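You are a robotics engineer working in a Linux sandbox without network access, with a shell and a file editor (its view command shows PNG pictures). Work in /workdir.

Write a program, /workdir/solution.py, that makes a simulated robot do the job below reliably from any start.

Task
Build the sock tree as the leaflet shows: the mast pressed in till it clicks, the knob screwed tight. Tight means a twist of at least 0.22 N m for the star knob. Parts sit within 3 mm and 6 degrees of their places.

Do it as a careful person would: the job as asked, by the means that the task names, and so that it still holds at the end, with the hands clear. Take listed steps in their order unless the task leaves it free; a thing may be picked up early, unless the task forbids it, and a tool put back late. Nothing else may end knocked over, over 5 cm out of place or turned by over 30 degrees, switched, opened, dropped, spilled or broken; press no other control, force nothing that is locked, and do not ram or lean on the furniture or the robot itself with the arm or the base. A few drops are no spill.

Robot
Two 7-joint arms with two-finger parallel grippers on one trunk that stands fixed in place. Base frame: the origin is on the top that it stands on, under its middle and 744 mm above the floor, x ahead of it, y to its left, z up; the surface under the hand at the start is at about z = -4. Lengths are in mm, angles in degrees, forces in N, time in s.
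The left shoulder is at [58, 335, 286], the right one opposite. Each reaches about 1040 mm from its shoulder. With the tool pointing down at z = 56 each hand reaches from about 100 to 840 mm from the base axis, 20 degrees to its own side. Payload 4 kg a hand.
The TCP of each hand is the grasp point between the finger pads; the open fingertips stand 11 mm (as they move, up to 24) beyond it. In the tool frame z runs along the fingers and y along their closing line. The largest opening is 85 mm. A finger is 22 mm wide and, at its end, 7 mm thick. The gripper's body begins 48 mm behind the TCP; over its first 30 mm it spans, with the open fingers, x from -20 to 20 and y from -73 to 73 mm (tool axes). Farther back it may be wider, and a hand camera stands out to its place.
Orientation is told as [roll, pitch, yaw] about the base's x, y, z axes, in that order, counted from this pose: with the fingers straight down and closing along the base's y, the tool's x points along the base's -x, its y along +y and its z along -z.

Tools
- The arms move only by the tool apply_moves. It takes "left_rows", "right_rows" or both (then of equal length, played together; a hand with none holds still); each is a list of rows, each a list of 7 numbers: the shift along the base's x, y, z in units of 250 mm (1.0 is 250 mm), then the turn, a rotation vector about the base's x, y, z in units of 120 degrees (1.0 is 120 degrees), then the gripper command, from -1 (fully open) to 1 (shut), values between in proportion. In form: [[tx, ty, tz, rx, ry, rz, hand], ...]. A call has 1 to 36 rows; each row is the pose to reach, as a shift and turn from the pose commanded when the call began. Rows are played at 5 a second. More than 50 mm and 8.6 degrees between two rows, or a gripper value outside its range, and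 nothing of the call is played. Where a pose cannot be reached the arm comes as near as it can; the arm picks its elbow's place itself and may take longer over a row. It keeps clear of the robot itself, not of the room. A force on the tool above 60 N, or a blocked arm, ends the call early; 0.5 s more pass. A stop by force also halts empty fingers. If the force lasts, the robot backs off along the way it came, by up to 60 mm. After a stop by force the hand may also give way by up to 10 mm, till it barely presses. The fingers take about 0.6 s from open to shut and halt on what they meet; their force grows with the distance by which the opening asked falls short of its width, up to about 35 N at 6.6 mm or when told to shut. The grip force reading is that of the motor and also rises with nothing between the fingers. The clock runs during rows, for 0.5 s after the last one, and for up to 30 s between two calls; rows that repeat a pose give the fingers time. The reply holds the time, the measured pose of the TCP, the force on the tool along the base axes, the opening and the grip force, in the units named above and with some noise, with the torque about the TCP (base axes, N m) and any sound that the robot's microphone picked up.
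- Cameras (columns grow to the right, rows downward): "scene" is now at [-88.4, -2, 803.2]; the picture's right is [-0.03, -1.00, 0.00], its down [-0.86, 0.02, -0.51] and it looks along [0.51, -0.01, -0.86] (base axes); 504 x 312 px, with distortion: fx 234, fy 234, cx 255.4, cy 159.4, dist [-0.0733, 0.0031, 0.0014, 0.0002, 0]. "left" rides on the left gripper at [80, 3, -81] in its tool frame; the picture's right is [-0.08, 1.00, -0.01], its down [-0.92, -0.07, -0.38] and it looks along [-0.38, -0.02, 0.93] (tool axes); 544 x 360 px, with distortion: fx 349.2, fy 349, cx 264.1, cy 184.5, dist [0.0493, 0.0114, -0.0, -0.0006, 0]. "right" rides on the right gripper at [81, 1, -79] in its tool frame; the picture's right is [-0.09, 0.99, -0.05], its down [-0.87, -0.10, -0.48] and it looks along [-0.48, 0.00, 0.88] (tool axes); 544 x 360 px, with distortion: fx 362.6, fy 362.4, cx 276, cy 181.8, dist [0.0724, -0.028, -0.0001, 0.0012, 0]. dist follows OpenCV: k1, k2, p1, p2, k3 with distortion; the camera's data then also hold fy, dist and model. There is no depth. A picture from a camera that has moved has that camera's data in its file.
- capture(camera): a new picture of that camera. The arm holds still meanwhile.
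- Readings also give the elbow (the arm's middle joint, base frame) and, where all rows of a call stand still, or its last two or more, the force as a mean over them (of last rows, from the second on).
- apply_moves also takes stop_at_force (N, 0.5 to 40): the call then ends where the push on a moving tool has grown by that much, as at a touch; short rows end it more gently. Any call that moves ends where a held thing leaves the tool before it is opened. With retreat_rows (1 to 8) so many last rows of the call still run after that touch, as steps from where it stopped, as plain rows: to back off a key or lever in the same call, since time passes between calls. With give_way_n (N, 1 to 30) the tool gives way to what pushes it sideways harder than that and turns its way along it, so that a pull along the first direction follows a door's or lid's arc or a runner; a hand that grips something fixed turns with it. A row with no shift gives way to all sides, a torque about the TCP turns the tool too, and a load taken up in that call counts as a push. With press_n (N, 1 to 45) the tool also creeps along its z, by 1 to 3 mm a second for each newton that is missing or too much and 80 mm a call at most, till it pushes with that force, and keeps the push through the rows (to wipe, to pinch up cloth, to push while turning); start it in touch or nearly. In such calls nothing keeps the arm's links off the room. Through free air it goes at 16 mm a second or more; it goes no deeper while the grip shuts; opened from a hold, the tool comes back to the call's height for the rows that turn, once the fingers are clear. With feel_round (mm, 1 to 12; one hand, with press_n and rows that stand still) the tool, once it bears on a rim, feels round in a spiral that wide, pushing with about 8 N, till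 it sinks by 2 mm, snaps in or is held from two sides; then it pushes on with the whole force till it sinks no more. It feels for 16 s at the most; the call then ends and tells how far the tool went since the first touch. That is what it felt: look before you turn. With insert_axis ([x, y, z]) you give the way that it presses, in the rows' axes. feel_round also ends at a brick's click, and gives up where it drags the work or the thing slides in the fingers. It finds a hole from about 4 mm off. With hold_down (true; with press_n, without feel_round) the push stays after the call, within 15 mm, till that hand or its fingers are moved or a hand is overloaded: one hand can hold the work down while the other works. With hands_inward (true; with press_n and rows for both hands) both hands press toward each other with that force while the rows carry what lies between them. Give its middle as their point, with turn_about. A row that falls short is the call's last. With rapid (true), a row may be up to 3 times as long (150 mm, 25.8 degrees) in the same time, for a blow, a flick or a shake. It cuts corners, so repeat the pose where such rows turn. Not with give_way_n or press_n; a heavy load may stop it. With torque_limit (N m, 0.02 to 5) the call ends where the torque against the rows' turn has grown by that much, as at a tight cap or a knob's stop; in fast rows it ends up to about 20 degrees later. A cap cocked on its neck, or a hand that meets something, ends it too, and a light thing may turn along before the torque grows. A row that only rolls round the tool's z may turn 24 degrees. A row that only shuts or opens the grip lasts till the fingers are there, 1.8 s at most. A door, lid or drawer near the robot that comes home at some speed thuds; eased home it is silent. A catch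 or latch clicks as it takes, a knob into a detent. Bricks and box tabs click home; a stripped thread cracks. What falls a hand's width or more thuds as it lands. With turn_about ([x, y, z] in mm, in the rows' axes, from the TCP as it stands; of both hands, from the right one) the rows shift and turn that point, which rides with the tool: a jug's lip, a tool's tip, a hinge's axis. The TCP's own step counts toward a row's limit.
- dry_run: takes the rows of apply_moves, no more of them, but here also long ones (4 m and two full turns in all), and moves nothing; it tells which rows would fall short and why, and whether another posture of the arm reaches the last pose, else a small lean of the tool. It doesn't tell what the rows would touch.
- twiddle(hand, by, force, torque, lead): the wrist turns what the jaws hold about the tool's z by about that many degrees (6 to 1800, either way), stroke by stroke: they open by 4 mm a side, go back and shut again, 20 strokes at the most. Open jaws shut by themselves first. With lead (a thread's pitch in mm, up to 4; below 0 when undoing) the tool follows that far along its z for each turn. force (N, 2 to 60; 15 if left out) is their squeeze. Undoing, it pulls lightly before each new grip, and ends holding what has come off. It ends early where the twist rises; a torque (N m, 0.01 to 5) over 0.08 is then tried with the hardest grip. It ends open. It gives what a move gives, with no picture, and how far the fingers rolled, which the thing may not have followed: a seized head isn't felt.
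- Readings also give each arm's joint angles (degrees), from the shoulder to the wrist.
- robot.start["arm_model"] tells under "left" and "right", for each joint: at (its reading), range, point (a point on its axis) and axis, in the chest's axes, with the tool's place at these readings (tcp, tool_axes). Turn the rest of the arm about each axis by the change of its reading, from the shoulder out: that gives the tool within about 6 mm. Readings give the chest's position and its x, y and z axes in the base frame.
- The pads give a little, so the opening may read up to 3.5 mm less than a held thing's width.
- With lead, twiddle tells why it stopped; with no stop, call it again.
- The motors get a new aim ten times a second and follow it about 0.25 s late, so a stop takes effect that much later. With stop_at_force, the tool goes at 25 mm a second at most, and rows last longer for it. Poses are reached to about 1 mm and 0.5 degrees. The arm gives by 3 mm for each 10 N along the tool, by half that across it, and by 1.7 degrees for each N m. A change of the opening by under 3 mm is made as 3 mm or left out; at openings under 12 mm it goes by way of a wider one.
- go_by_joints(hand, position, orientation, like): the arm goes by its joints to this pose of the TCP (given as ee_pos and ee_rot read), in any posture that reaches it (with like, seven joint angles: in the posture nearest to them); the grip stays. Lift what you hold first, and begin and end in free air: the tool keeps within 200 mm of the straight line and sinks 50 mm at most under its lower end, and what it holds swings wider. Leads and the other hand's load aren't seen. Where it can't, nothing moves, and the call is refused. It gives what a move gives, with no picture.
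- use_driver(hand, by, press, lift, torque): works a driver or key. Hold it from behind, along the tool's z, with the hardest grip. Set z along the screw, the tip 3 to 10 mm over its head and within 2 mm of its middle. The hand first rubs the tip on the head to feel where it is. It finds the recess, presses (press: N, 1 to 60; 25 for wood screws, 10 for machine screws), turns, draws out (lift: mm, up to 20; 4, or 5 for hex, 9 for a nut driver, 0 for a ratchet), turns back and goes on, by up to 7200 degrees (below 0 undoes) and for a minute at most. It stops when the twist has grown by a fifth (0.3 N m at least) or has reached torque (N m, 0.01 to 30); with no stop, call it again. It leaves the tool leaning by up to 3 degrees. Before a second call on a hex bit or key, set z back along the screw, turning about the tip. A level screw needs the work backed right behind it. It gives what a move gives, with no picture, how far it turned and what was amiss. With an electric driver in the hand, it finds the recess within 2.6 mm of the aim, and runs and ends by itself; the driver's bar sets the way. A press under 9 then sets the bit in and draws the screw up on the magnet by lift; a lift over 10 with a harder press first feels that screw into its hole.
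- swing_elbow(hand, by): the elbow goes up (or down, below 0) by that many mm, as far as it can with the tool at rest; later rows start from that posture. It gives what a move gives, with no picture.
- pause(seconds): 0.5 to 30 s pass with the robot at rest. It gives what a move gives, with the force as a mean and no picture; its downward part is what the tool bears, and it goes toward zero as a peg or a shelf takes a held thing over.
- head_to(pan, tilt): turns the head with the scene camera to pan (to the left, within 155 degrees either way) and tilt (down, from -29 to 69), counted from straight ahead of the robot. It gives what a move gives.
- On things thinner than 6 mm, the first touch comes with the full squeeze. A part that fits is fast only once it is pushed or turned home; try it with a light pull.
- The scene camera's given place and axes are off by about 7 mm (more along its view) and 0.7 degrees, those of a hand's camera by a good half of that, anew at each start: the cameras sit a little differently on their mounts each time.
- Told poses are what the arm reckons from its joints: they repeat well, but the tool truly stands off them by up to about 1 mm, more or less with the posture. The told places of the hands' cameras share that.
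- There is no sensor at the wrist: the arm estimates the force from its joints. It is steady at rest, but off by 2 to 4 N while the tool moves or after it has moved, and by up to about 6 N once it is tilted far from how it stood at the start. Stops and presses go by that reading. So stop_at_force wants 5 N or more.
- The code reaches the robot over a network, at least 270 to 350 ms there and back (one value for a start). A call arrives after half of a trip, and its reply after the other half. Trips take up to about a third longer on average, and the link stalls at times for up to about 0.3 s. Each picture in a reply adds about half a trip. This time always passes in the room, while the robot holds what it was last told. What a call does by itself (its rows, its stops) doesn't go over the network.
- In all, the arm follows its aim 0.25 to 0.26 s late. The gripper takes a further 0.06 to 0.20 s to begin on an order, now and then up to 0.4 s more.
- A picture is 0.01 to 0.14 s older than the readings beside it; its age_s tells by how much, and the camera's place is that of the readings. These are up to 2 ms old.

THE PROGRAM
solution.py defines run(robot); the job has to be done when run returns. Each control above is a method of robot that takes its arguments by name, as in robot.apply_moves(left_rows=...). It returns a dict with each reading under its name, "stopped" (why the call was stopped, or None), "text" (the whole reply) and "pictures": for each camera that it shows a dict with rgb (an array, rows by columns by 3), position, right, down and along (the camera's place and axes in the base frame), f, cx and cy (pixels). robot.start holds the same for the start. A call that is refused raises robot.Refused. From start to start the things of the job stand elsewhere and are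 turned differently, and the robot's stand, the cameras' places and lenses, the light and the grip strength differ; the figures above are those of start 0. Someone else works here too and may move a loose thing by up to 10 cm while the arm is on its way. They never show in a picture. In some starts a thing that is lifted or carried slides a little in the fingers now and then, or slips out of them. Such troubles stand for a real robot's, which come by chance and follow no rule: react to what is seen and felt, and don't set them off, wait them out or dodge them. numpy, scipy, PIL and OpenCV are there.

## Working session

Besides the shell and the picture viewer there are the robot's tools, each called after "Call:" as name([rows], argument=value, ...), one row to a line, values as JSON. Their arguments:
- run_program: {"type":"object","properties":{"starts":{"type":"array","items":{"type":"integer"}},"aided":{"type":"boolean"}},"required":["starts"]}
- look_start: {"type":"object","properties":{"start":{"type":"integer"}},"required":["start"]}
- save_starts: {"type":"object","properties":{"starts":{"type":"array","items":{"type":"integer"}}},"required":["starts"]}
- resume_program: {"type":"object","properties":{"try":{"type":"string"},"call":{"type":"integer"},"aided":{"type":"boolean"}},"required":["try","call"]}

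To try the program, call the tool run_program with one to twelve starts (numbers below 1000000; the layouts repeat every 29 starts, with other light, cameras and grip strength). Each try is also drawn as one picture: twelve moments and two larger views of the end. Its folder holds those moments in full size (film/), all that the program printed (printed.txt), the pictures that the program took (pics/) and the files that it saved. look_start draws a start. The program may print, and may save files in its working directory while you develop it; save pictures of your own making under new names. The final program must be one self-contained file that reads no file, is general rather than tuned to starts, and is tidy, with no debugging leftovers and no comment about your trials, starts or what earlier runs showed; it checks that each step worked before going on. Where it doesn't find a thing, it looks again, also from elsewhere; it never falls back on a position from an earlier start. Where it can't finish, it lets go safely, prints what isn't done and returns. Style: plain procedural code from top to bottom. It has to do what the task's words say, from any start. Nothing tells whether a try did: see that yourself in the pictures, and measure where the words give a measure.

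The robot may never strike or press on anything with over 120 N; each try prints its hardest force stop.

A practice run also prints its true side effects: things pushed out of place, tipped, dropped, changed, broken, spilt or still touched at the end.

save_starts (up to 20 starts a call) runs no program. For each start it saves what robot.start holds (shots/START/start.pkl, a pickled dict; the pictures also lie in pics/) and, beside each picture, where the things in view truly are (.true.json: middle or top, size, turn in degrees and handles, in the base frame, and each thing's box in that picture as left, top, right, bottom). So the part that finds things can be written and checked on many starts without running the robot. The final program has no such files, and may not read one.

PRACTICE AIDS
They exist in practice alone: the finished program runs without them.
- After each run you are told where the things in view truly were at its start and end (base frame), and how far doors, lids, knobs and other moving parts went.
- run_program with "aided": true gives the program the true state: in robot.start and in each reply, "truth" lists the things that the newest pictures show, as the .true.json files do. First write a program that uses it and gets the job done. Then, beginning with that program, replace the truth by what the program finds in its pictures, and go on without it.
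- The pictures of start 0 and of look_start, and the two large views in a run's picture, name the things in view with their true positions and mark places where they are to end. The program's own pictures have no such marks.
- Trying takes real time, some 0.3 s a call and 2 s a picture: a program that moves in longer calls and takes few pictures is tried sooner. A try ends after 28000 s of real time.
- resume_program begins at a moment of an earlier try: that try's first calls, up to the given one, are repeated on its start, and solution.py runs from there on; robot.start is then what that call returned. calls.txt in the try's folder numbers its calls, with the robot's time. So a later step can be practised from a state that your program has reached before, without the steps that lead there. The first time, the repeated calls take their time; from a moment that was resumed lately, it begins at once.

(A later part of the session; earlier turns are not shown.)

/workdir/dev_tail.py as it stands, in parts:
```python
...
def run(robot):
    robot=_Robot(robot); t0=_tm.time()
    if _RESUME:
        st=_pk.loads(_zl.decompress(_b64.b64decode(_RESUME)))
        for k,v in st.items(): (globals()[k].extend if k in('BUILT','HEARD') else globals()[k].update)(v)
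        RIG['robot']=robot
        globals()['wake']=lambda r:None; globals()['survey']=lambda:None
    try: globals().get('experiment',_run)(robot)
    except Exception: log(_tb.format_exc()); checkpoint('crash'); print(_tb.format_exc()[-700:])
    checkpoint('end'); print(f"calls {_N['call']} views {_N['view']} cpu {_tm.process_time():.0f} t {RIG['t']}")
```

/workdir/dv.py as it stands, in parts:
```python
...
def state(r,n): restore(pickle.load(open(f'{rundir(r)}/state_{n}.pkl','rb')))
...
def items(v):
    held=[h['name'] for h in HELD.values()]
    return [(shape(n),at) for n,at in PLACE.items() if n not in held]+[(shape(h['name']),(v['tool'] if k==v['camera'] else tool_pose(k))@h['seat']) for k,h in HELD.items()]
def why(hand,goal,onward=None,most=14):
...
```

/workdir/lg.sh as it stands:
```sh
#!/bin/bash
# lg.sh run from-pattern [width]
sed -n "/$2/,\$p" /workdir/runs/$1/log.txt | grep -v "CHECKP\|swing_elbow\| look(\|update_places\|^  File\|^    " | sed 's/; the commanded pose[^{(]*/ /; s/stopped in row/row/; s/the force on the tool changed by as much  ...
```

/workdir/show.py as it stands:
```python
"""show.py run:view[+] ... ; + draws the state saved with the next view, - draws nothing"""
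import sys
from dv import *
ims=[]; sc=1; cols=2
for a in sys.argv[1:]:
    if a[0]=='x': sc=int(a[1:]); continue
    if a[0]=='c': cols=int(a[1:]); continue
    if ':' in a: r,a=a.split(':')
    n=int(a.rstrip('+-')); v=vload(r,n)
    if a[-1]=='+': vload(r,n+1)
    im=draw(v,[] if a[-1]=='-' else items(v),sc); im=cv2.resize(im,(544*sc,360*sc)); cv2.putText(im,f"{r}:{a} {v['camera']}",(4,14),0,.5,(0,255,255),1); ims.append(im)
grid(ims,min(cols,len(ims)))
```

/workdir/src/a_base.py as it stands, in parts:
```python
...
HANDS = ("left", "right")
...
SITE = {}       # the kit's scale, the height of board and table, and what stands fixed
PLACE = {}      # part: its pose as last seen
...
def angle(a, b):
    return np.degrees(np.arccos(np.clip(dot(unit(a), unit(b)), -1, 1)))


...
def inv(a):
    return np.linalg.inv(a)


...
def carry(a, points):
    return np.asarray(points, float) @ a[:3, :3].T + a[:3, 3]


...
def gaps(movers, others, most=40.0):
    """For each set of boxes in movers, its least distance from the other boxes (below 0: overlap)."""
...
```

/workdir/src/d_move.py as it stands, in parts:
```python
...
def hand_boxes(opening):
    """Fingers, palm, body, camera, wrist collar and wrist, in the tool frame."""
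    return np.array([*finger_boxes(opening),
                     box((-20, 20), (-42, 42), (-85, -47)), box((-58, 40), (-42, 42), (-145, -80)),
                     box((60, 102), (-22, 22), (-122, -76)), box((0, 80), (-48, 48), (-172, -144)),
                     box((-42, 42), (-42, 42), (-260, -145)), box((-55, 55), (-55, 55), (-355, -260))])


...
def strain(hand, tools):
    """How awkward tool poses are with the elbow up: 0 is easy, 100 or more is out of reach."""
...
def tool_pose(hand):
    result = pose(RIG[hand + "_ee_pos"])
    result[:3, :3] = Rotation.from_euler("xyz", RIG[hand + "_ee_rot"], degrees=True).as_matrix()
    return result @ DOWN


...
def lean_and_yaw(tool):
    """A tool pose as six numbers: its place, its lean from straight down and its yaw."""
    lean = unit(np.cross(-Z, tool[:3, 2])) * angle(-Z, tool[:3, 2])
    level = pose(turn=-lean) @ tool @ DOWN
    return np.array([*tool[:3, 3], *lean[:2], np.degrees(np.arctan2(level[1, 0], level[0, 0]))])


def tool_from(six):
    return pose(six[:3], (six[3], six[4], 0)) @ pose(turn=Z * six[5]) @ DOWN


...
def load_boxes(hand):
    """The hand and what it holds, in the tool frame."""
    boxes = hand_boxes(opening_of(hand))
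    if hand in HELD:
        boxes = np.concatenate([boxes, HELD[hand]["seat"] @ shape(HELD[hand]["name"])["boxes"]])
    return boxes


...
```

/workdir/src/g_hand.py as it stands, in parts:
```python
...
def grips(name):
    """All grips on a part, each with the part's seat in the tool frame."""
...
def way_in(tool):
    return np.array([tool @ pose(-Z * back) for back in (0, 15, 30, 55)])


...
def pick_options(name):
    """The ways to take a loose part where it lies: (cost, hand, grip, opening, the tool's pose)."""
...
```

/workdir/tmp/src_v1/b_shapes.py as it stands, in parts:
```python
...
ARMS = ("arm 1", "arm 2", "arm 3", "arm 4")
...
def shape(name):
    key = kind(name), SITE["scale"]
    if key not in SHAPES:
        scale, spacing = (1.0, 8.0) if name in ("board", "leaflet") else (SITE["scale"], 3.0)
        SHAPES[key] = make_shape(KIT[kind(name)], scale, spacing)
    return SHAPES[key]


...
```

```bash
cd /workdir && cat tmp/o3.txt; ./lg.sh 015_start0 "build(mast" 250
```

```text
0 x 49s m 3.0l/124 | h 0.7r/45 | a 3.4r/27 | a 1.2r/53 | a 2.2r/82 | a 5.1r/21 x109w12>24 M139 | d 1.0r/48 | k 0.6r/97
1 x 63s m 2.8r/94 | h 0.9l/38 | a 2.7r/47 | a 13.7l/15 x-0w9>40 M291 | a 6.5r/25 x99w11>23 M334 | a 5.3r/23 x105w11>23 M263 | d 0.6r/57 | k 1.3r/12
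2 x 60s m 5.1l/44 x19w18>79 M520 | h 0.8r/6 | a 5.3r/32 x90w11>22 M284 | a 5.3r/65 x90w11>22 M366 | a 0.9r/156 | a 2.2l/40 | d 0.7r/29 | k 0.7r/62
4 x 195s m 3.1l/136 | h 0.4r/50 | a 5.3r/91 x105w13>26 M287 | a 3.0r/64 | a 4.7l/102 x105w13>26 M307 | a 6.7r/24 x111w13>26 M247 | d 0.6r/57 | k 0.5r/77
7 x 62s m 2.8r/91 | h 0.8r/8 | a 5.9l/103 x102w12>25 M173 | a 4.0l/78 x116w12>25 M183 | a 5.9l/30 x102w12>25 M171 | a 4.4l/69 x116w12>25 M159 | d 2.0l/9 | k 13.6l/11 x14w35 REST191 7.4
8 x 57s m 3.1r/102 | h 0.4r/32 | a 0.6r/120 | a 0.9l/96 | a 5.7l/50 x114w12>25 M236 | a 5.1r/27 x114w12>25 M149 | d 1.0l/57 | k 0.6l/98
11 x 46s m 3.3r/112 | h 0.8l/45 | a 2.1r/59 | a 7.5r/18 x90w11>22 M194 | a 4.9r/54 x102w11>22 M209 | a 8.4r/74 x56w11>22 M142 | d 0.6l/41 | k 1.4r/11
13 x 38s m 3.1r/67 | h 0.8l/38 | a 5.9r/21 x93w11>23 M166 | a 2.9r/18 | a 5.5r/34 x93w11>23 M136 | a 26.9r/2 x18w11 REST28 2.0 | d 0.6r/94 | k 1.1l/81
14 x 52s m 3.6l/104 | h 0.7r/10 | a 1.9l/36 | a 5.4r/36 x101w12>25 M211 | a 1.1l/103 | a 7.9r/24 x63w12>25 M165 | d 0.6r/58 | k 0.6r/66
16 x 143s m 3.1l/107 | h 0.3r/49 | a 5.0l/80 x112w12>24 M328 | a 1.0r/102 | a 5.0r/69 x112w12>24 M204 | a 5.1r/103 x112w12>24 M138 | d 0.6r/60 | k 0.6r/145
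17 x 136s m 2.7r/41 | h 0.7l/47 | a 0.8r/84 | a 5.1r/34 x109w12>24 M216 | a 1.5r/95 | a 13.9r/8 x-0w10>24 M168 | d 0.8l/59 | k 0.6l/51
19 x 82s m 3.4l/106 | h 0.5r/51 | a 10.3r/10 x21w13>46 M286 | a 0.6r/70 | a 4.8l/115 x119w13>26 M291 | a 4.8r/74 x119w13>26 M150 | d 0.6r/58 | k 0.6r/125
20 x 47s m 3.9l/79 | h 0.5r/42 | a 2.3r/63 | a 1.4r/64 | a 1.9l/80 | a 6.9r/3 x113w12>25 M127 | d 0.6r/40 | k 0.6r/65
22 x 48s m 2.5r/128 | h 0.8l/28 | a 5.2l/38 x106w11>23 M245 | a 2.0l/91 | a 9.9r/20 x59w11>23 M280 | a 8.9l/45 x60w11>23 M158 | d 1.7l/7 | k 1.7r/42
24 x 31s h 1.3r/8 | a 4.8r/28 x116w12>25 M346 | a 2.4r/57 | a 5.5l/28 x116w12>25 M392 | a 2.0l/169 | d 0.6r/26 | k 0.6r/65
[38 t94] build(mast)
[38 t94]  locate(mast)
[42 t129]    detect(mast, [view18, view19]) -> [[0.64, <[386.7 200.7  22.4] z[-55 -83   0] x[  1  -1 100]>]] 4s
[42 t129]  options 108 [('3.11', 'left', '[ 0.   0.  67.7]', '0'), ('3.40', 'left', '[ 0.   0.  84.7]', '0.30'), ('3.49', 'left', '[ 0.   0.  67.7]', '0')]
[45 t141]  unmoved(mast, view20) -> True 
[45 t141]  grasp(left, mast, {..}, <[344.8 137.   37.1] z[ 27  42 -87] x[48 72 50]>)
[46 t141]   > apply_moves {'stop_at_force': 9} STOP: None  ([345.5, 137.2, 36.8], 'F', [-1.1, -1.9, 1.4], 'M', [0.05, -0.07, -0.04], 'w', 41.6)
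[47 t147]  -> True
[48 t149]  insert(left)
[51 t155]   look_on(left, <[444.4  -6.8  19.9] z[  0   0 100] x[55 84  0]>)
[53 t159]   -> True
[55 t159]   see_tree([foot], [444.4  -6.8  34.7], [view21, view23]) -> 0.66 
[55 t159]      tree d [ 0.3 -0.5 -0. ] [-0.6]
[55 t159]   see_held(left, [view23, view24]) -> 0.57 
[55 t159]      seat d [-0.9  0.  -0.5] [ 0.  0. -0.] c [444.2  -6.6 181.4] ([445.0, -6.0, 181.0], 57.0, 0)
[57 t165]   > apply_moves {'stop_at_force': 7} STOP: None  ([452.5, 4.9, 130.8], 'F', [4.3, 0.8, -2.6], 'M', [-0.12, 0.53, -0.36], 'w', 20.0)
[59 t166]   see_tree([foot], [444.4  -6.8  34.7], [view21, view25]) -> 0.65 
[59 t166]      tree d [-0.   0.1  0.1] [-0.3]
[59 t166]   see_held(left, [view25, view26]) -> 0.57 
[59 t166]      seat d [ 0.2  0.2 -0.3] [0.  0.1 0. ] c [444.5  -7.3 169.9] ([445.0, -7.0, 170.0], 56.0, 0)
[61 t171]   > apply_moves {'stop_at_force': 7} STOP: None  ([452.3, 5.0, 128.2], 'F', [5.5, 1.4, -3.2], 'M', [-0.27, 0.82, -0.38], 'w', 20.0)
[61 t172]   lower(left, <[452.6   4.9  95. ] z[-49 -72 -50] x[ 28  41 -87]>, 5)
[62 t172]    > apply_moves {'stop_at_force': 6} STOP: row 25 (left hand): touch ([452.8, 5.3, 97.7], 'F', [5.2, 1.8, -2.2], 'M', [-0.41, 0.88, -0.5], 'w', 20.0)
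[64 t178]   see_held(left, [view27, view28]) -> 0.55 
[64 t178]      seat d [-0.3 -0.  -0. ] [0. 0. 0.] c [444.7  -6.7 137.2] ([445.0, -6.0, 136.0], 56.0, 1)
[64 t178]   astray(mast, <[445.   -7.3  22.8] z[  0   1 100] x[56 83  0]>, <[444.7  -7.2  19.9] z[  0   0 100] x[56 83  0]>) -> [2.97, 0.36] 
[64 t178]  -> <[444.7  -7.2  19.9] z[  0   0 100] x[56 83  0]>
[64 t178]  let_go(left)
[66 t185]  check_built(mast, <[444.7  -7.2  19.9] z[  0   0 100] x[56 83  0]>, left)
[68 t185]   astray(mast, <[444.6  -7.2  19.4] z[  0   0 100] x[58 82  0]>, <[444.7  -7.2  19.9] z[  0   0 100] x[56 83  0]>) -> [0.47, 0.23] 
[68 t185] press_mast()
[72 t198]  see_tree([mast], [444.7  -7.2 214.5], [view31], [3, 3, 0.05, 0.01, 0.01, 0.30]) -> 0.59 
[72 t198]     tree d [0.7 1.  0. ] [0.]
[73 t198]  > apply_moves {'stop_at_force': 9} STOP: None  ([445.7, -6.4, 214.1], 'F', [-0.7, -1.1, -0.3], 'M', [0.2, -0.13, 0.05], 'w', 34.8)
[75 t205]  > apply_moves {'press_n': 25} STOP: None {'left_mean force': [-2.89, 3.16, 21.91], 'right_mean force': [1.13, -0.79, 0.94], 'heard': 'snap'} ([445.6, -6.6, 212.8], 'F', [-3.1, 3.9, 24.8], 'M', [0.36, 0.07, 0.05], 'w', 12.0)
[78 t214] build(hub)
[78 t214]  locate(hub)
[82 t220]    detect(hub, [view32, view33]) -> [[0.75, <[190.8  72.6   4.9] z[  0   0 100] x[72 69  0]>]] 
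[82 t220]  options 46 [('0.75', 'right', '[ 0.   0.  14.9]', '0'), ('0.77', 'right', '[ 0.   0.  14.9]', '0'), ('0.77', 'right', '[ 0.   0.  14.9]', '0')]
[87 t238]  unmoved(hub, view34) -> True 
[87 t238]  grasp(right, hub, {..}, <[190.9  72.7  30.4] z[   0    0 -100] x[72 69  0]>)
[88 t238]   > apply_moves {'stop_at_force': 9} STOP: None  ([191.9, 72.7, 29.9], 'F', [1.1, -0.7, 0.2], 'M', [0.21, 0.22, 0.01], 'w', 79.2)
[89 t244]  -> True
[90 t246]  insert(right)
[93 t253]   look_on(right, <[445.4  -6.2 187.3] z[  0   0 100] x[56 83  0]>)
[95 t260]    TRAVEL FAILED travel(left, <[334.3 -61.4 282.5] z[ 88  31 -36] x[-32  95   5]>) [  13.2   20.7   -5.1   74.8    2.1   84.7 -124.9] None
[95 t260]    TRAVEL FAILED travel(left, <[342.2 -61.4 298.7] z[ 81  31 -49] x[-31  95  10]>) [  13.2   20.7   -5.1   74.8    2.1   84.7 -124.9] None
[95 t260]    TRAVEL FAILED travel(left, <[357.9 -37.5 330.6] z[ 73  22 -64] x[-63 -14 -76]>) [  13.2   20.7   -5.1   74.8    2.1   84.7 -124.9] None
[95 t260]    TRAVEL FAILED travel(left, <[355.2 -27.5 330.6] z[ 75  16 -64] x[-57 -32 -75]>) [  13.2   20.7   -5.1   74.8    2.1   84.7 -124.9] None
[95 t260]    TRAVEL FAILED travel(left, <[353.6  -8.8 330.8] z[ 76  -1 -64] x[-64  -7 -76]>) [  13.2   20.7   -5.1   74.8    2.1   84.7 -124.9] None
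[97 t268]   -> True
[99 t268]   see_tree([mast], [445.4  -6.2 217.9], [view35, view37]) -> 0.48 
[99 t268]      tree d [-1.2 -1.1 -0.1] [-0.1]
[99 t268]   see_held(right, [view37, view38]) -> 0.75 
[99 t268]      seat d [-1.2 -0.3  0.7] [-0.  -0.1 -0. ] c [444.   -7.5 276. ] ([444.0, -7.0, 276.0], 146.0, 0)
[101 t272]   > apply_moves {'stop_at_force': 7} STOP: None  ([445.7, -6.9, 281.7], 'F', [-0.3, -2.3, 1.1], 'M', [0.34, -0.16, -0.09], 'w', 57.6)
[103 t273]   see_tree([mast], [445.4  -6.2 217.9], [view35, view39]) -> 0.50 
[103 t273]      tree d [ 0.2  0.  -0. ] [-0.3]
[103 t273]   see_held(right, [view39, view40]) -> 0.75 
[103 t273]      seat d [-0.2  0.2 -0.6] [-0.   0.1 -0.1] c [444.9  -7.9 268.1] ([445.0, -7.0, 268.0], 146.0, 0)
[105 t278]   > apply_moves {'stop_at_force': 7} STOP: None  ([444.8, -5.3, 277.2], 'F', [1.5, -1.4, 0.5], 'M', [0.21, 0.25, -0.04], 'w', 57.6)
[105 t279]   lower(right, <[445.2  -6.2 212.7] z[   0    0 -100] x[57 82  0]>, 3)
[106 t279]    > apply_moves {'stop_at_force': 6} STOP: row 33 (right hand): touch ([445.5, -6.0, 233.7], 'F', [1.0, -2.1, 1.2], 'M', [0.3, 0.21, -0.05], 'w', 57.6)
[107 t286]    > apply_moves {'press_n': 9, 'feel_round': 3, 'insert_axis': [0, 0, -1]} STOP: row 2 (right hand): it sank and bears again, or is held from two sides {'left_mean force': [4.77, 1.93, -0.42], 'right_mean force': [1.67, -3.57, 6.27], 'the
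[107 t286]       ["right joints allow a turn about the tool's z of: [240.0, -210.0]", 'the right tool went since the first touch: [-1.5, -1.2, 0.7]', 'row 2 (right hand): it sank and bears again, or is held from two sides 
[108 t294]    > apply_moves {'stop_at_force': 6} STOP: None  ([444.3, -6.8, 214.6], 'F', [6.1, -0.3, 3.8], 'M', [0.38, 0.05, 0.11], 'w', 57.6)
[110 t295]   see_held(right, [view41, view42]) -> 0.66 
[110 t295]      seat d [-0.2  0.3  0.7] [ 0. -0.  0.] c [443.8  -7.9 200.4] ([444.0, -8.0, 201.0], 145.0, 1)
[110 t295]   astray(hub, <[444.   -7.8 188.4] z[ -2  -1 100] x[57 82  2]>, <[444.3  -7.2 187.2] z[  0   0 100] x[57 82  0]>) -> [1.41, 1.20] 
[110 t295]  -> <[444.3  -7.2 187.2] z[  0   0 100] x[57 82  0]>
[110 t295]  let_go(right)
[112 t303]  check_built(hub, <[444.3  -7.2 187.2] z[  0   0 100] x[57 82  0]>, right)
[114 t303]   astray(hub, <[443.9  -7.4 188.6] z[  0   0 100] x[57 82  0]>, <[444.3  -7.2 187.2] z[  0   0 100] x[57 82  0]>) -> [1.56, 0.18] 
[114 t303] build(arm)
[114 t303]  locate(arm 1)
[119 t316]    detect(arm, [view45, view46]) -> [[0.65, <[702.1 -45.2  26.9] z[  2  -2 100] x[-48 -88   0]>], [0.47, <[ 569.9 -131.8   28.1] z[  3  -1 100] x[65 76 -1]>], [0.38, <[ 550.2 -104.    11.2] z[ 85 -53   2] x[53 85 -1]>]] 5s
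[119 t316]  options 55 [('1.24', 'right', '[23.9  0.   5.8]', '0.00'), ('1.43', 'right', '[23.9  0.   5.8]', '0.00'), ('1.53', 'right', '[23.9  0.   5.8]', '0.00')]
[122 t330]  unmoved(arm 1, view47) -> True 
[122 t330]  grasp(right, arm 1, {..}, <[688.7 -71.2  52.1] z[ 10  24 -96] x[47 84 26]>)
[123 t330]   > apply_moves {'stop_at_force': 9} STOP: None  ([688.4, -71.3, 51.6], 'F', [1.9, -0.1, 0.7], 'M', [0.08, 0.25, 0.05], 'w', 33.6)
[124 t336]  -> True
[125 t338]  insert(right)
[128 t343]   look_on(right, <[459.8 -17.9 211.1] z[  0   0 100] x[ 82 -57   0]>)
[130 t347]   -> True
[132 t347]   see_tree([hub], [459.8 -17.9 220.9], [view48, view50]) -> 0.51 
[132 t347]      tree d [-0.4 -0.3  0.4] [0.1]
[132 t347]   see_held(right, [view50, view51]) -> 0.49 
[132 t347]      seat d [-0.2  0.2  1.3] [-0.   2.6  0. ] c [511.5 -53.5 282.9] ([511.0, -53.0, 283.0], -34.0, 3)
[134 t352]   > apply_moves {'stop_at_force': 7} STOP: None  ([482.5, -34.9, 264.7], 'F', [2.5, -0.1, 1.3], 'M', [0.06, 0.49, -0.02], 'w', 12.0)
[136 t355]   see_tree([hub], [459.8 -17.9 220.9], [view48, view52]) -> 0.55 
[136 t355]      tree d [0.1 0.1 0.5] [-0.]
[136 t355]   see_held(right, [view52, view53]) -> 0.49 
[136 t355]      seat d [ 0.3 -0.1 -0.9] [0.  0.6 0. ] c [511.6 -54.7 240.6] ([512.0, -55.0, 241.0], -34.0, 0)
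[138 t360]   > apply_moves {'stop_at_force': 7} STOP: None  ([482.2, -33.7, 260.1], 'F', [2.8, -2.0, -0.1], 'M', [0.38, 0.48, -0.01], 'w', 12.0)
[138 t361]   lower(right, <[482.8 -34.2 237.8] z[-17  12 -98] x[-81  55  20]>, 3)
[139 t361]    > apply_moves {'stop_at_force': 6} STOP: None  ([483.0, -34.7, 239.0], 'F', [1.4, -1.9, 4.7], 'M', [0.38, 0.55, 0.05], 'w', 12.0)
[141 t366]   see_held(right, [view54, view55]) -> 0.53 
[141 t366]      seat d [0.1 0.1 0.3] [0.  0.  0.1] c [512.1 -54.3 214.8] ([512.0, -54.0, 215.0], -34.0, 0)
[141 t366]   astray(arm 1, <[459.6 -18.2 213. ] z[  0  -1 100] x[ 82 -57  -1]>, <[459.5 -18.1 211.9] z[  0   0 100] x[ 82 -57   0]>) -> [1.04, 0.45] 
[141 t366]  -> <[459.5 -18.1 211.9] z[  0   0 100] x[ 82 -57   0]>
[141 t366]  let_go(right)
[143 t373]  check_built(arm 1, <[459.5 -18.1 211.9] z[  0   0 100] x[ 82 -57   0]>, right)
[145 t373]   astray(arm 1, <[460.3 -18.8 211.9] z[  8  -4 100] x[ 83 -56  -9]>, <[459.5 -18.1 211.9] z[  0   0 100] x[ 82 -57   0]>) -> [1.05, 5.20] 
[145 t373] build(arm)
[145 t373]  locate(arm 2)
[150 t383]    detect(arm, [view58, view59]) -> [[0.64, <[ 570.  -131.3   26.2] z[  1  -1 100] x[65 76  0]>], [0.40, <[ 549.6 -103.2   10. ] z[ 84 -53  -5] x[53 84  0]>]] 3s
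[150 t383]  options 25 [('23.68', 'right', '[61.7  0.   5.8]', '101.00'), ('23.84', 'right', '[61.7  0.   5.8]', '101.00'), ('24.00', 'left', '[61.7  0.   5.8]', '101.00')]
[153 t399]  TRAVEL FAILED travel(right, <[622.2 -71.8  97.1] z[-18 -19 -97] x[ 62  74 -26]>, <[612.3 -82.1  44. ] z[-18 -19 -97] x[ 62  74 -26]>) [ 38.1  21.6  33.7  76.3 -12.   85.5  44.2] None
[153 t399]  TRAVEL FAILED travel(right, <[622.9 -71.1 100.9] z[-18 -19 -97] x[ 62  74 -26]>, <[613.1 -81.3  47.8] z[-18 -19 -97] x[ 62  74 -26]>) [ 38.1  21.6  33.7  76.3 -12.   85.5  44.2] None
[157 t408]  unmoved(arm 2, view60) -> True 
[157 t408]  grasp(left, arm 2, {..}, <[612.3 -82.1  44. ] z[-18 -19 -97] x[ 62  74 -26]>)
[158 t408]   > apply_moves {'stop_at_force': 9} STOP: None  ([611.6, -82.3, 43.9], 'F', [0.8, -0.9, -1.5], 'M', [0.07, 0.12, -0.02], 'w', 33.6)
[159 t414]  -> True
[160 t416]  hand_over(left, [])
[160 t416]  -> False
[160 t416]  put_down(left)
[160 t416]  -> False
[160 t416]  TROUBLE the grip on the arm cannot be changed
[160 t416] build(arm)
[160 t416]  hand_over(left, [])
[160 t416]  -> False
[160 t416]  put_down(left)
[160 t416]  -> False
[160 t416]  TROUBLE the grip on the arm cannot be changed
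[160 t416] Traceback (most recent call last):
<run_path>.Trouble: the grip on the arm cannot be changed

During handling of the above exception, another exception occurred:

Traceback (most recent call last):
<run_path>.Trouble: the grip on the arm cannot be changed
```

```bash
cd /workdir && sed -i 's/print(_tb.format_exc()\[-700:\])/print(_tb.format_exc()[-120:])/' dev_tail.py; ./lg.sh 015_start2 "locate(knob" 250 | head -12; ./lg.sh 015_start8 "build(disc" 200 | head -24;  ./lg.sh 015_start17 "build(mast" 200 | tail -24 | head -20; for s in 2 8 17; do grep -h "feel_round\|TROUBLE\|heard" runs/015_start$s/log.txt | cut -c1-150; done
```

```text
[316 t796] locate(knob)
[318 t808]  TRAVEL FAILED travel(right, <[199.2 170.8 132.1] z[ 36   2 -93] x[93 -5 36]>) [ 17.5  20.4   1.5  75.3  -0.3  84.4 -18.9] None
[318 t808]  TRAVEL FAILED travel(right, <[211.2 189.4 132.1] z[ 32 -16 -93] x[ 78 -51  36]>) [ 17.5  20.4   1.5  75.3  -0.3  84.4 -18.9] None
[323 t819]   detect(knob, [view116, view117]) -> [[0.67, <[240.8 158.2   1.7] z[  3  -2 100] x[92 39 -2]>]] 
[323 t819] options 61 [('0.71', 'right', '[ 0.   0.  12.1]', '0'), ('0.71', 'right', '[ 0.   0.  12.1]', '0'), ('0.71', 'right', '[ 0.   0.  12.1]', '0')]
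[328 t838] unmoved(knob, view118) -> True 
[328 t838] grasp(right, knob, {..}, <[241.6 157.6  32.8] z[  -3    2 -100] x[-80  61   3]>)
[329 t838]  > apply_moves {'stop_at_force': 9} STOP: None  ([241.8, 158.1, 32.5], 'F', [0.7, -1.3, -0.7], 'M', [0.12, 0.15, -0.08], 'w', 50.1)
[332 t848] -> False
[332 t848] Traceback (most recent call last):
<run_path>.Trouble: the knob did not come between the fingers

[272 t705] build(disc)
[272 t705]  locate(disc)
[277 t723]   TRAVEL FAILED travel(right, <[526.  232.   94.5] z[-28  62 -73] x[10 78 62]>) [10.  20.7 -9.4 75.2  3.1 84.2 71.2] None
[279 t728]    detect(disc, [view101, view102]) -> [[0.66, <[482.3 309.8   1.1] z[  0  -1 100] x[100   1   0]>]] 
[279 t728]  options 57 [('1.02', 'left', '[ 0.   0.  13.4]', '0'), ('1.02', 'left', '[ 0.   0.  13.4]', '0'), ('1.02', 'left', '[ 0.   0.  13.4]', '0')]
[283 t746]  unmoved(disc, view103) -> True 
[283 t746]  grasp(left, disc, {..}, <[482.2 309.6  33.2] z[   0    1 -100] x[ -1 100   1]>)
[284 t746]   > apply_moves {'stop_at_force': 9} STOP: None  ([482.6, 309.6, 33.3], 'F', [1.7, -0.3, 2.6], 'M', [0.24, 0.12, 0.03], 'w', 46.4)
[287 t756]  -> False
[287 t756]  TROUBLE the disc did not come between the fingers
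[287 t756] build(disc)
[287 t756]  locate(disc)
[292 t766]    detect(disc, [view104, view105]) -> [[0.60, <[387.9 281.9   0.7] z[  0   0 100] x[100   1   0]>]] 
[292 t766]  options 58 [('0.93', 'right', '[ 0.   0.  13.4]', '0'), ('0.93', 'right', '[ 0.   0.  13.4]', '0'), ('0.93', 'right', '[ 0.   0.  13.4]', '0')]
[292 t766]  TRAVEL FAILED travel(left, <[470. 480. 330.] z[   0    0 -100] x[ 98 -17   0]>) [  32.6   61.7   12.1   62.1   14.8   90.8 -123.6] None
[292 t766]  TRAVEL FAILED travel(left, <[500. 380. 330.] z[   0    0 -100] x[ 98 -17   0]>) [  32.6   61.7   12.1   62.1   14.8   90.8 -123.6] None
[292 t766]  TRAVEL FAILED travel(left, <[470. 480. 380.] z[   0    0 -100] x[ 98 -17   0]>) [  32.6   61.7   12.1   62.1   14.8   90.8 -123.6] None
[292 t766]  TRAVEL FAILED travel(left, <[500. 380. 380.] z[   0    0 -100] x[ 98 -17   0]>) [  32.6   61.7   12.1   62.1   14.8   90.8 -123.6] None
[293 t792]  TRAVEL FAILED travel(right, <[387.7 282.   87.9] z[   0    0 -100] x[ -1 100   0]>, <[387.9 281.9  32.9] z[   0    0 -100] x[ -1 100   0]>) [-7.5 17.4 17.8 81.9 -5.2 81.5 35.7] None
[293 t792]  TRAVEL FAILED travel(left, <[470. 480. 330.] z[   0    0 -100] x[ 98 -17   0]>) [  32.7   61.7   12.1   62.    14.9   90.9 -123.6] None
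[293 t792]  TRAVEL FAILED travel(left, <[500. 380. 330.] z[   0    0 -100] x[ 98 -17   0]>) [  32.7   61.7   12.1   62.    14.9   90.9 -123.6] None
[293 t792]  TRAVEL FAILED travel(left, <[470. 480. 380.] z[   0    0 -100] x[ 98 -17   0]>) [  32.7   61.7   12.1   62.    14.9   90.9 -123.6] None
[293 t792]  TRAVEL FAILED travel(left, <[500. 380. 380.] z[   0    0 -100] x[ 98 -17   0]>) [  32.7   61.7   12.1   62.    14.9   90.9 -123.6] None
[293 t792]  TRAVEL FAILED travel(right, <[387.7 282.   87.9] z[   0    0 -100] x[-51  86   0]>, <[387.9 281.9  32.9] z[   0    0 -100] x[-51  86   0]>) [-7.5 17.4 17.8 81.9 -5.2 81.5 35.7] None
[219 t529]      seat d [ 0.3  0.  -0.1] [-0.   0.1 -0. ] c [549.8   5.2 212.7] ([549.0, 4.0, 213.0], -97.0, 0)
[219 t529]   astray(arm 3, <[557.2  68.5 210.8] z[  0   0 100] x[-12 -99   0]>, <[557.4  68.2 210.7] z[  0   0 100] x[-11 -99   0]>) -> [0.34, 0.30] 
[219 t529]  -> <[557.4  68.2 210.7] z[  0   0 100] x[-11 -99   0]>
[219 t529]  let_go(left)
[221 t536]  check_built(arm 3, <[557.4  68.2 210.7] z[  0   0 100] x[-11 -99   0]>, left)
[223 t536]   astray(arm 3, <[557.6  68.1 210.7] z[ -3  -3 100] x[-13 -99  -4]>, <[557.4  68.2 210.7] z[  0   0 100] x[-11 -99   0]>) -> [0.26, 2.72] 
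[223 t536] build(arm)
[223 t536]  locate(arm 4)
[229 t555]    detect(arm, [view86, view87]) -> [[0.45, <[ 769.1 -102.3   -0.3] z[98 20  0] x[-20  98   1]>]] 
[229 t555]  options 0 []
[229 t555]  TROUBLE no hand gets at the arm
[229 t555] build(arm)
[229 t555]  locate(arm 4)
[233 t565]    detect(arm, [view88, view89]) -> [[0.47, <[ 769.4 -102.4   -0.5] z[98 20  1] x[-20  98   1]>]] 
[233 t565]  options 0 []
[233 t565]  TROUBLE no hand gets at the arm
[233 t565] Traceback (most recent call last):
<run_path>.Trouble: no hand gets at the arm

During handling of the above exception, another exception occurred:
[91 t248]  > apply_moves {'press_n': 25} STOP: None {'left_mean force': [-4.48, 4.76, 22.22], 'right_mean force': [-0.46, -0.68, 0.86], 'heard': 'snap
[78 t217]  > apply_moves {'press_n': 25} STOP: None {'left_mean force': [-5.25, 2.77, 21.5], 'right_mean force': [0.25, 0.8, 0.22], 'heard': 'snap'} (
[287 t756]  TROUBLE the disc did not come between the fingers
[293 t792]  TROUBLE no hand gets at the disc
[78 t212]  > apply_moves {'press_n': 25} STOP: None {'left_mean force': [-4.03, 1.9, 21.74], 'right_mean force': [-1.11, -0.16, 1.58], 'heard': 'snap'
[229 t555]  TROUBLE no hand gets at the arm
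[233 t565]  TROUBLE no hand gets at the arm
```

```bash
cd /workdir && tail -5 runs/015_start2/calls.txt | cut -c1-400; ./py - <<'E'
from dv import *
state('015_start8',292)
why('left',tool_from([470,480,330,0,0,170]),most=8)
start, load = tool_pose('left'), load_boxes('left')
for n,at in PLACE.items(): print(n,gaps((start@load)[None],at@shape(n)['boxes']),end='; ')
state('015_start17',229)
print(); print(carry(inv(SITE['board'])@PLACE['arm 4'],[[0,0,5.8],[134,0,5.8],[0,0,-20]]))
for n in ARMS[:3]: del PLACE[n]
O=pick_options('arm 4'); print([(round(o[0],1),o[1],o[2]['spot'],lean_and_yaw(o[4])) for o in O[:3]])
for g in grips('arm 4'):
    t=PLACE['arm 4']@inv(g['seat'])
    if angle(t[:3,2],-Z)<5: print(g['spot'],round(g['cost'],2),min((round(float(gaps((t@hand_boxes(g['width']+8))[None],np.array(b))[0]),1),k) for k,b in SITE['fixed'].items()),[round(float(strain(h,way_in(t)).max()),1) for h in HANDS])
E
./py show.py x2 015_start2:118 015_start17:88
```

```text
328 838.4 s capture
329 842.2 s apply_moves
330 844.1 s apply_moves
331 845.6 s apply_moves
332 847.6 s apply_moves
from [527.3 223.9  84.2  37.8  19.  -84.4] to [470. 480. 330.   0.  -0. 170.] gaps 15.86042387269547 40.0 strain 0.13315200956767728 [  32.6   61.7   12.1   62.1   14.8   90.8 -123.6]
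0 z330 yaw-106 gap -10@3/24 link 40 ok [-32.  18. -16.  81.   5.  81.  25.]
1 z330 yaw-106 gap -23@3/35 link 40 stuck 6/22 [  33.   50.   14.   51.   18.  112. -114.]
2 z380 yaw-106 gap -23@3/42 link 40 stuck 6/26 [  33.   50.   13.   53.   18.  110. -115.]
3 z330 yaw254 gap 2@2/32 link 40 stuck 8/32 [  35.   47.   29.   80.    4.   78. -171.]
4 z330 yaw254 gap -23@3/49 link 40 stuck 6/40 [  33.   50.   14.   51.   18.  112. -114.]
5 z380 yaw254 gap -23@3/56 link 40 stuck 6/44 [  33.   50.   13.   53.   18.  110. -115.]
6 z380 yaw-106 gap -23@3/49 link 40 stuck 6/31 [  33.   50.   13.   53.   18.  110. -115.]
7 z380 yaw254 gap -23@3/58 link 40 stuck 6/46 [  33.   50.   13.   53.   18.  110. -115.]
foot [40.]; mast [40.]; hub [33.9]; arm 1 [15.9]; arm 2 [40.]; arm 3 [33.5]; arm 4 [40.]; knob [40.]; disc [40.]; 
[[165.8 203.6  -2.3]
 [ 37.8 164.   -1.1]
 [173.4 179.   -2.4]]
[]
[18.9  0.   5.8] 0.38 (-1.4, 'table') [101.0, 101.0]
[18.9  0.   5.8] 0.75 (2.6, 'table') [101.0, 101.0]
[18.9  0.   5.8] 1.5 (4.6, 'table') [101.0, 101.0]
[18.9  0.   5.8] 0.38 (-1.4, 'table') [101.0, 101.0]
[18.9  0.   5.8] 0.75 (2.6, 'table') [101.0, 101.0]
[18.9  0.   5.8] 1.5 (4.6, 'table') [101.0, 101.0]
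[32.9  0.   5.8] 0.38 (-1.3, 'table') [101.0, 101.0]
[32.9  0.   5.8] 0.75 (2.7, 'table') [101.0, 101.0]
[32.9  0.   5.8] 1.5 (4.7, 'table') [101.0, 101.0]
[32.9  0.   5.8] 0.38 (-1.3, 'table') [101.0, 101.0]
[32.9  0.   5.8] 0.75 (2.7, 'table') [101.0, 101.0]
[32.9  0.   5.8] 1.5 (4.7, 'table') [101.0, 101.0]
[46.8  0.   5.8] 0.38 (-1.1, 'table') [101.0, 101.0]
[46.8  0.   5.8] 0.75 (2.9, 'table') [101.0, 101.0]
[46.8  0.   5.8] 1.5 (4.8, 'table') [101.0, 101.0]
[46.8  0.   5.8] 0.38 (-1.1, 'table') [101.0, 101.0]
[46.8  0.   5.8] 0.75 (2.9, 'table') [101.0, 101.0]
[46.8  0.   5.8] 1.5 (4.8, 'table') [101.0, 101.0]
[60.7  0.   5.8] 0.38 (-1.0, 'table') [101.0, 101.0]
[60.7  0.   5.8] 0.75 (3.0, 'table') [101.0, 101.0]
[60.7  0.   5.8] 1.5 (4.8, 'board') [101.0, 101.0]
[60.7  0.   5.8] 0.38 (-1.0, 'table') [101.0, 101.0]
[60.7  0.   5.8] 0.75 (3.0, 'table') [101.0, 101.0]
[60.7  0.   5.8] 1.5 (4.8, 'board') [101.0, 101.0]
[96.6  0.   5.8] 0.38 (-3.5, 'board') [101.0, 101.0]
[96.6  0.   5.8] 0.75 (-0.7, 'board') [101.0, 101.0]
[96.6  0.   5.8] 1.5 (-0.7, 'board') [101.0, 101.0]
[96.6  0.   5.8] 0.38 (-3.5, 'board') [101.0, 101.0]
[96.6  0.   5.8] 0.75 (-0.7, 'board') [101.0, 101.0]
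[96.6  0.   5.8] 1.5 (-0.7, 'board') [101.0, 101.0]
[102.9   0.    5.8] 0.38 (-3.4, 'board') [101.0, 101.0]
[102.9   0.    5.8] 0.75 (-2.6, 'board') [101.0, 101.0]
[102.9   0.    5.8] 1.5 (-2.6, 'board') [101.0, 101.0]
[102.9   0.    5.8] 0.38 (-3.4, 'board') [101.0, 101.0]
[102.9   0.    5.8] 0.75 (-2.6, 'board') [101.0, 101.0]
[102.9   0.    5.8] 1.5 (-2.6, 'board') [101.0, 101.0]
[109.5   0.    5.8] 0.38 (-4.5, 'board') [101.0, 101.0]
[109.5   0.    5.8] 0.75 (-4.5, 'board') [101.0, 101.0]
[109.5   0.    5.8] 1.5 (-3.3, 'board') [101.0, 101.0]
[109.5   0.    5.8] 0.38 (-4.5, 'board') [101.0, 101.0]
[109.5   0.    5.8] 0.75 (-4.5, 'board') [101.0, 101.0]
[109.5   0.    5.8] 1.5 (-3.3, 'board') [101.0, 101.0]
[ -0.   -0.  -13.4] 0.5 (0.3, 'table') [101.0, 102.0]
[ -0.   -0.  -13.4] 1.0 (3.3, 'table') [101.0, 102.0]
[ -0.   -0.  -13.4] 0.5 (0.3, 'table') [101.0, 101.0]
[ -0.   -0.  -13.4] 1.0 (3.3, 'table') [101.0, 101.0]
[102.9   0.   24.9] 1.0 (5.8, 'table') [101.1, 102.0]
[102.9   0.   24.9] 1.0 (5.8, 'table') [101.0, 101.0]
```

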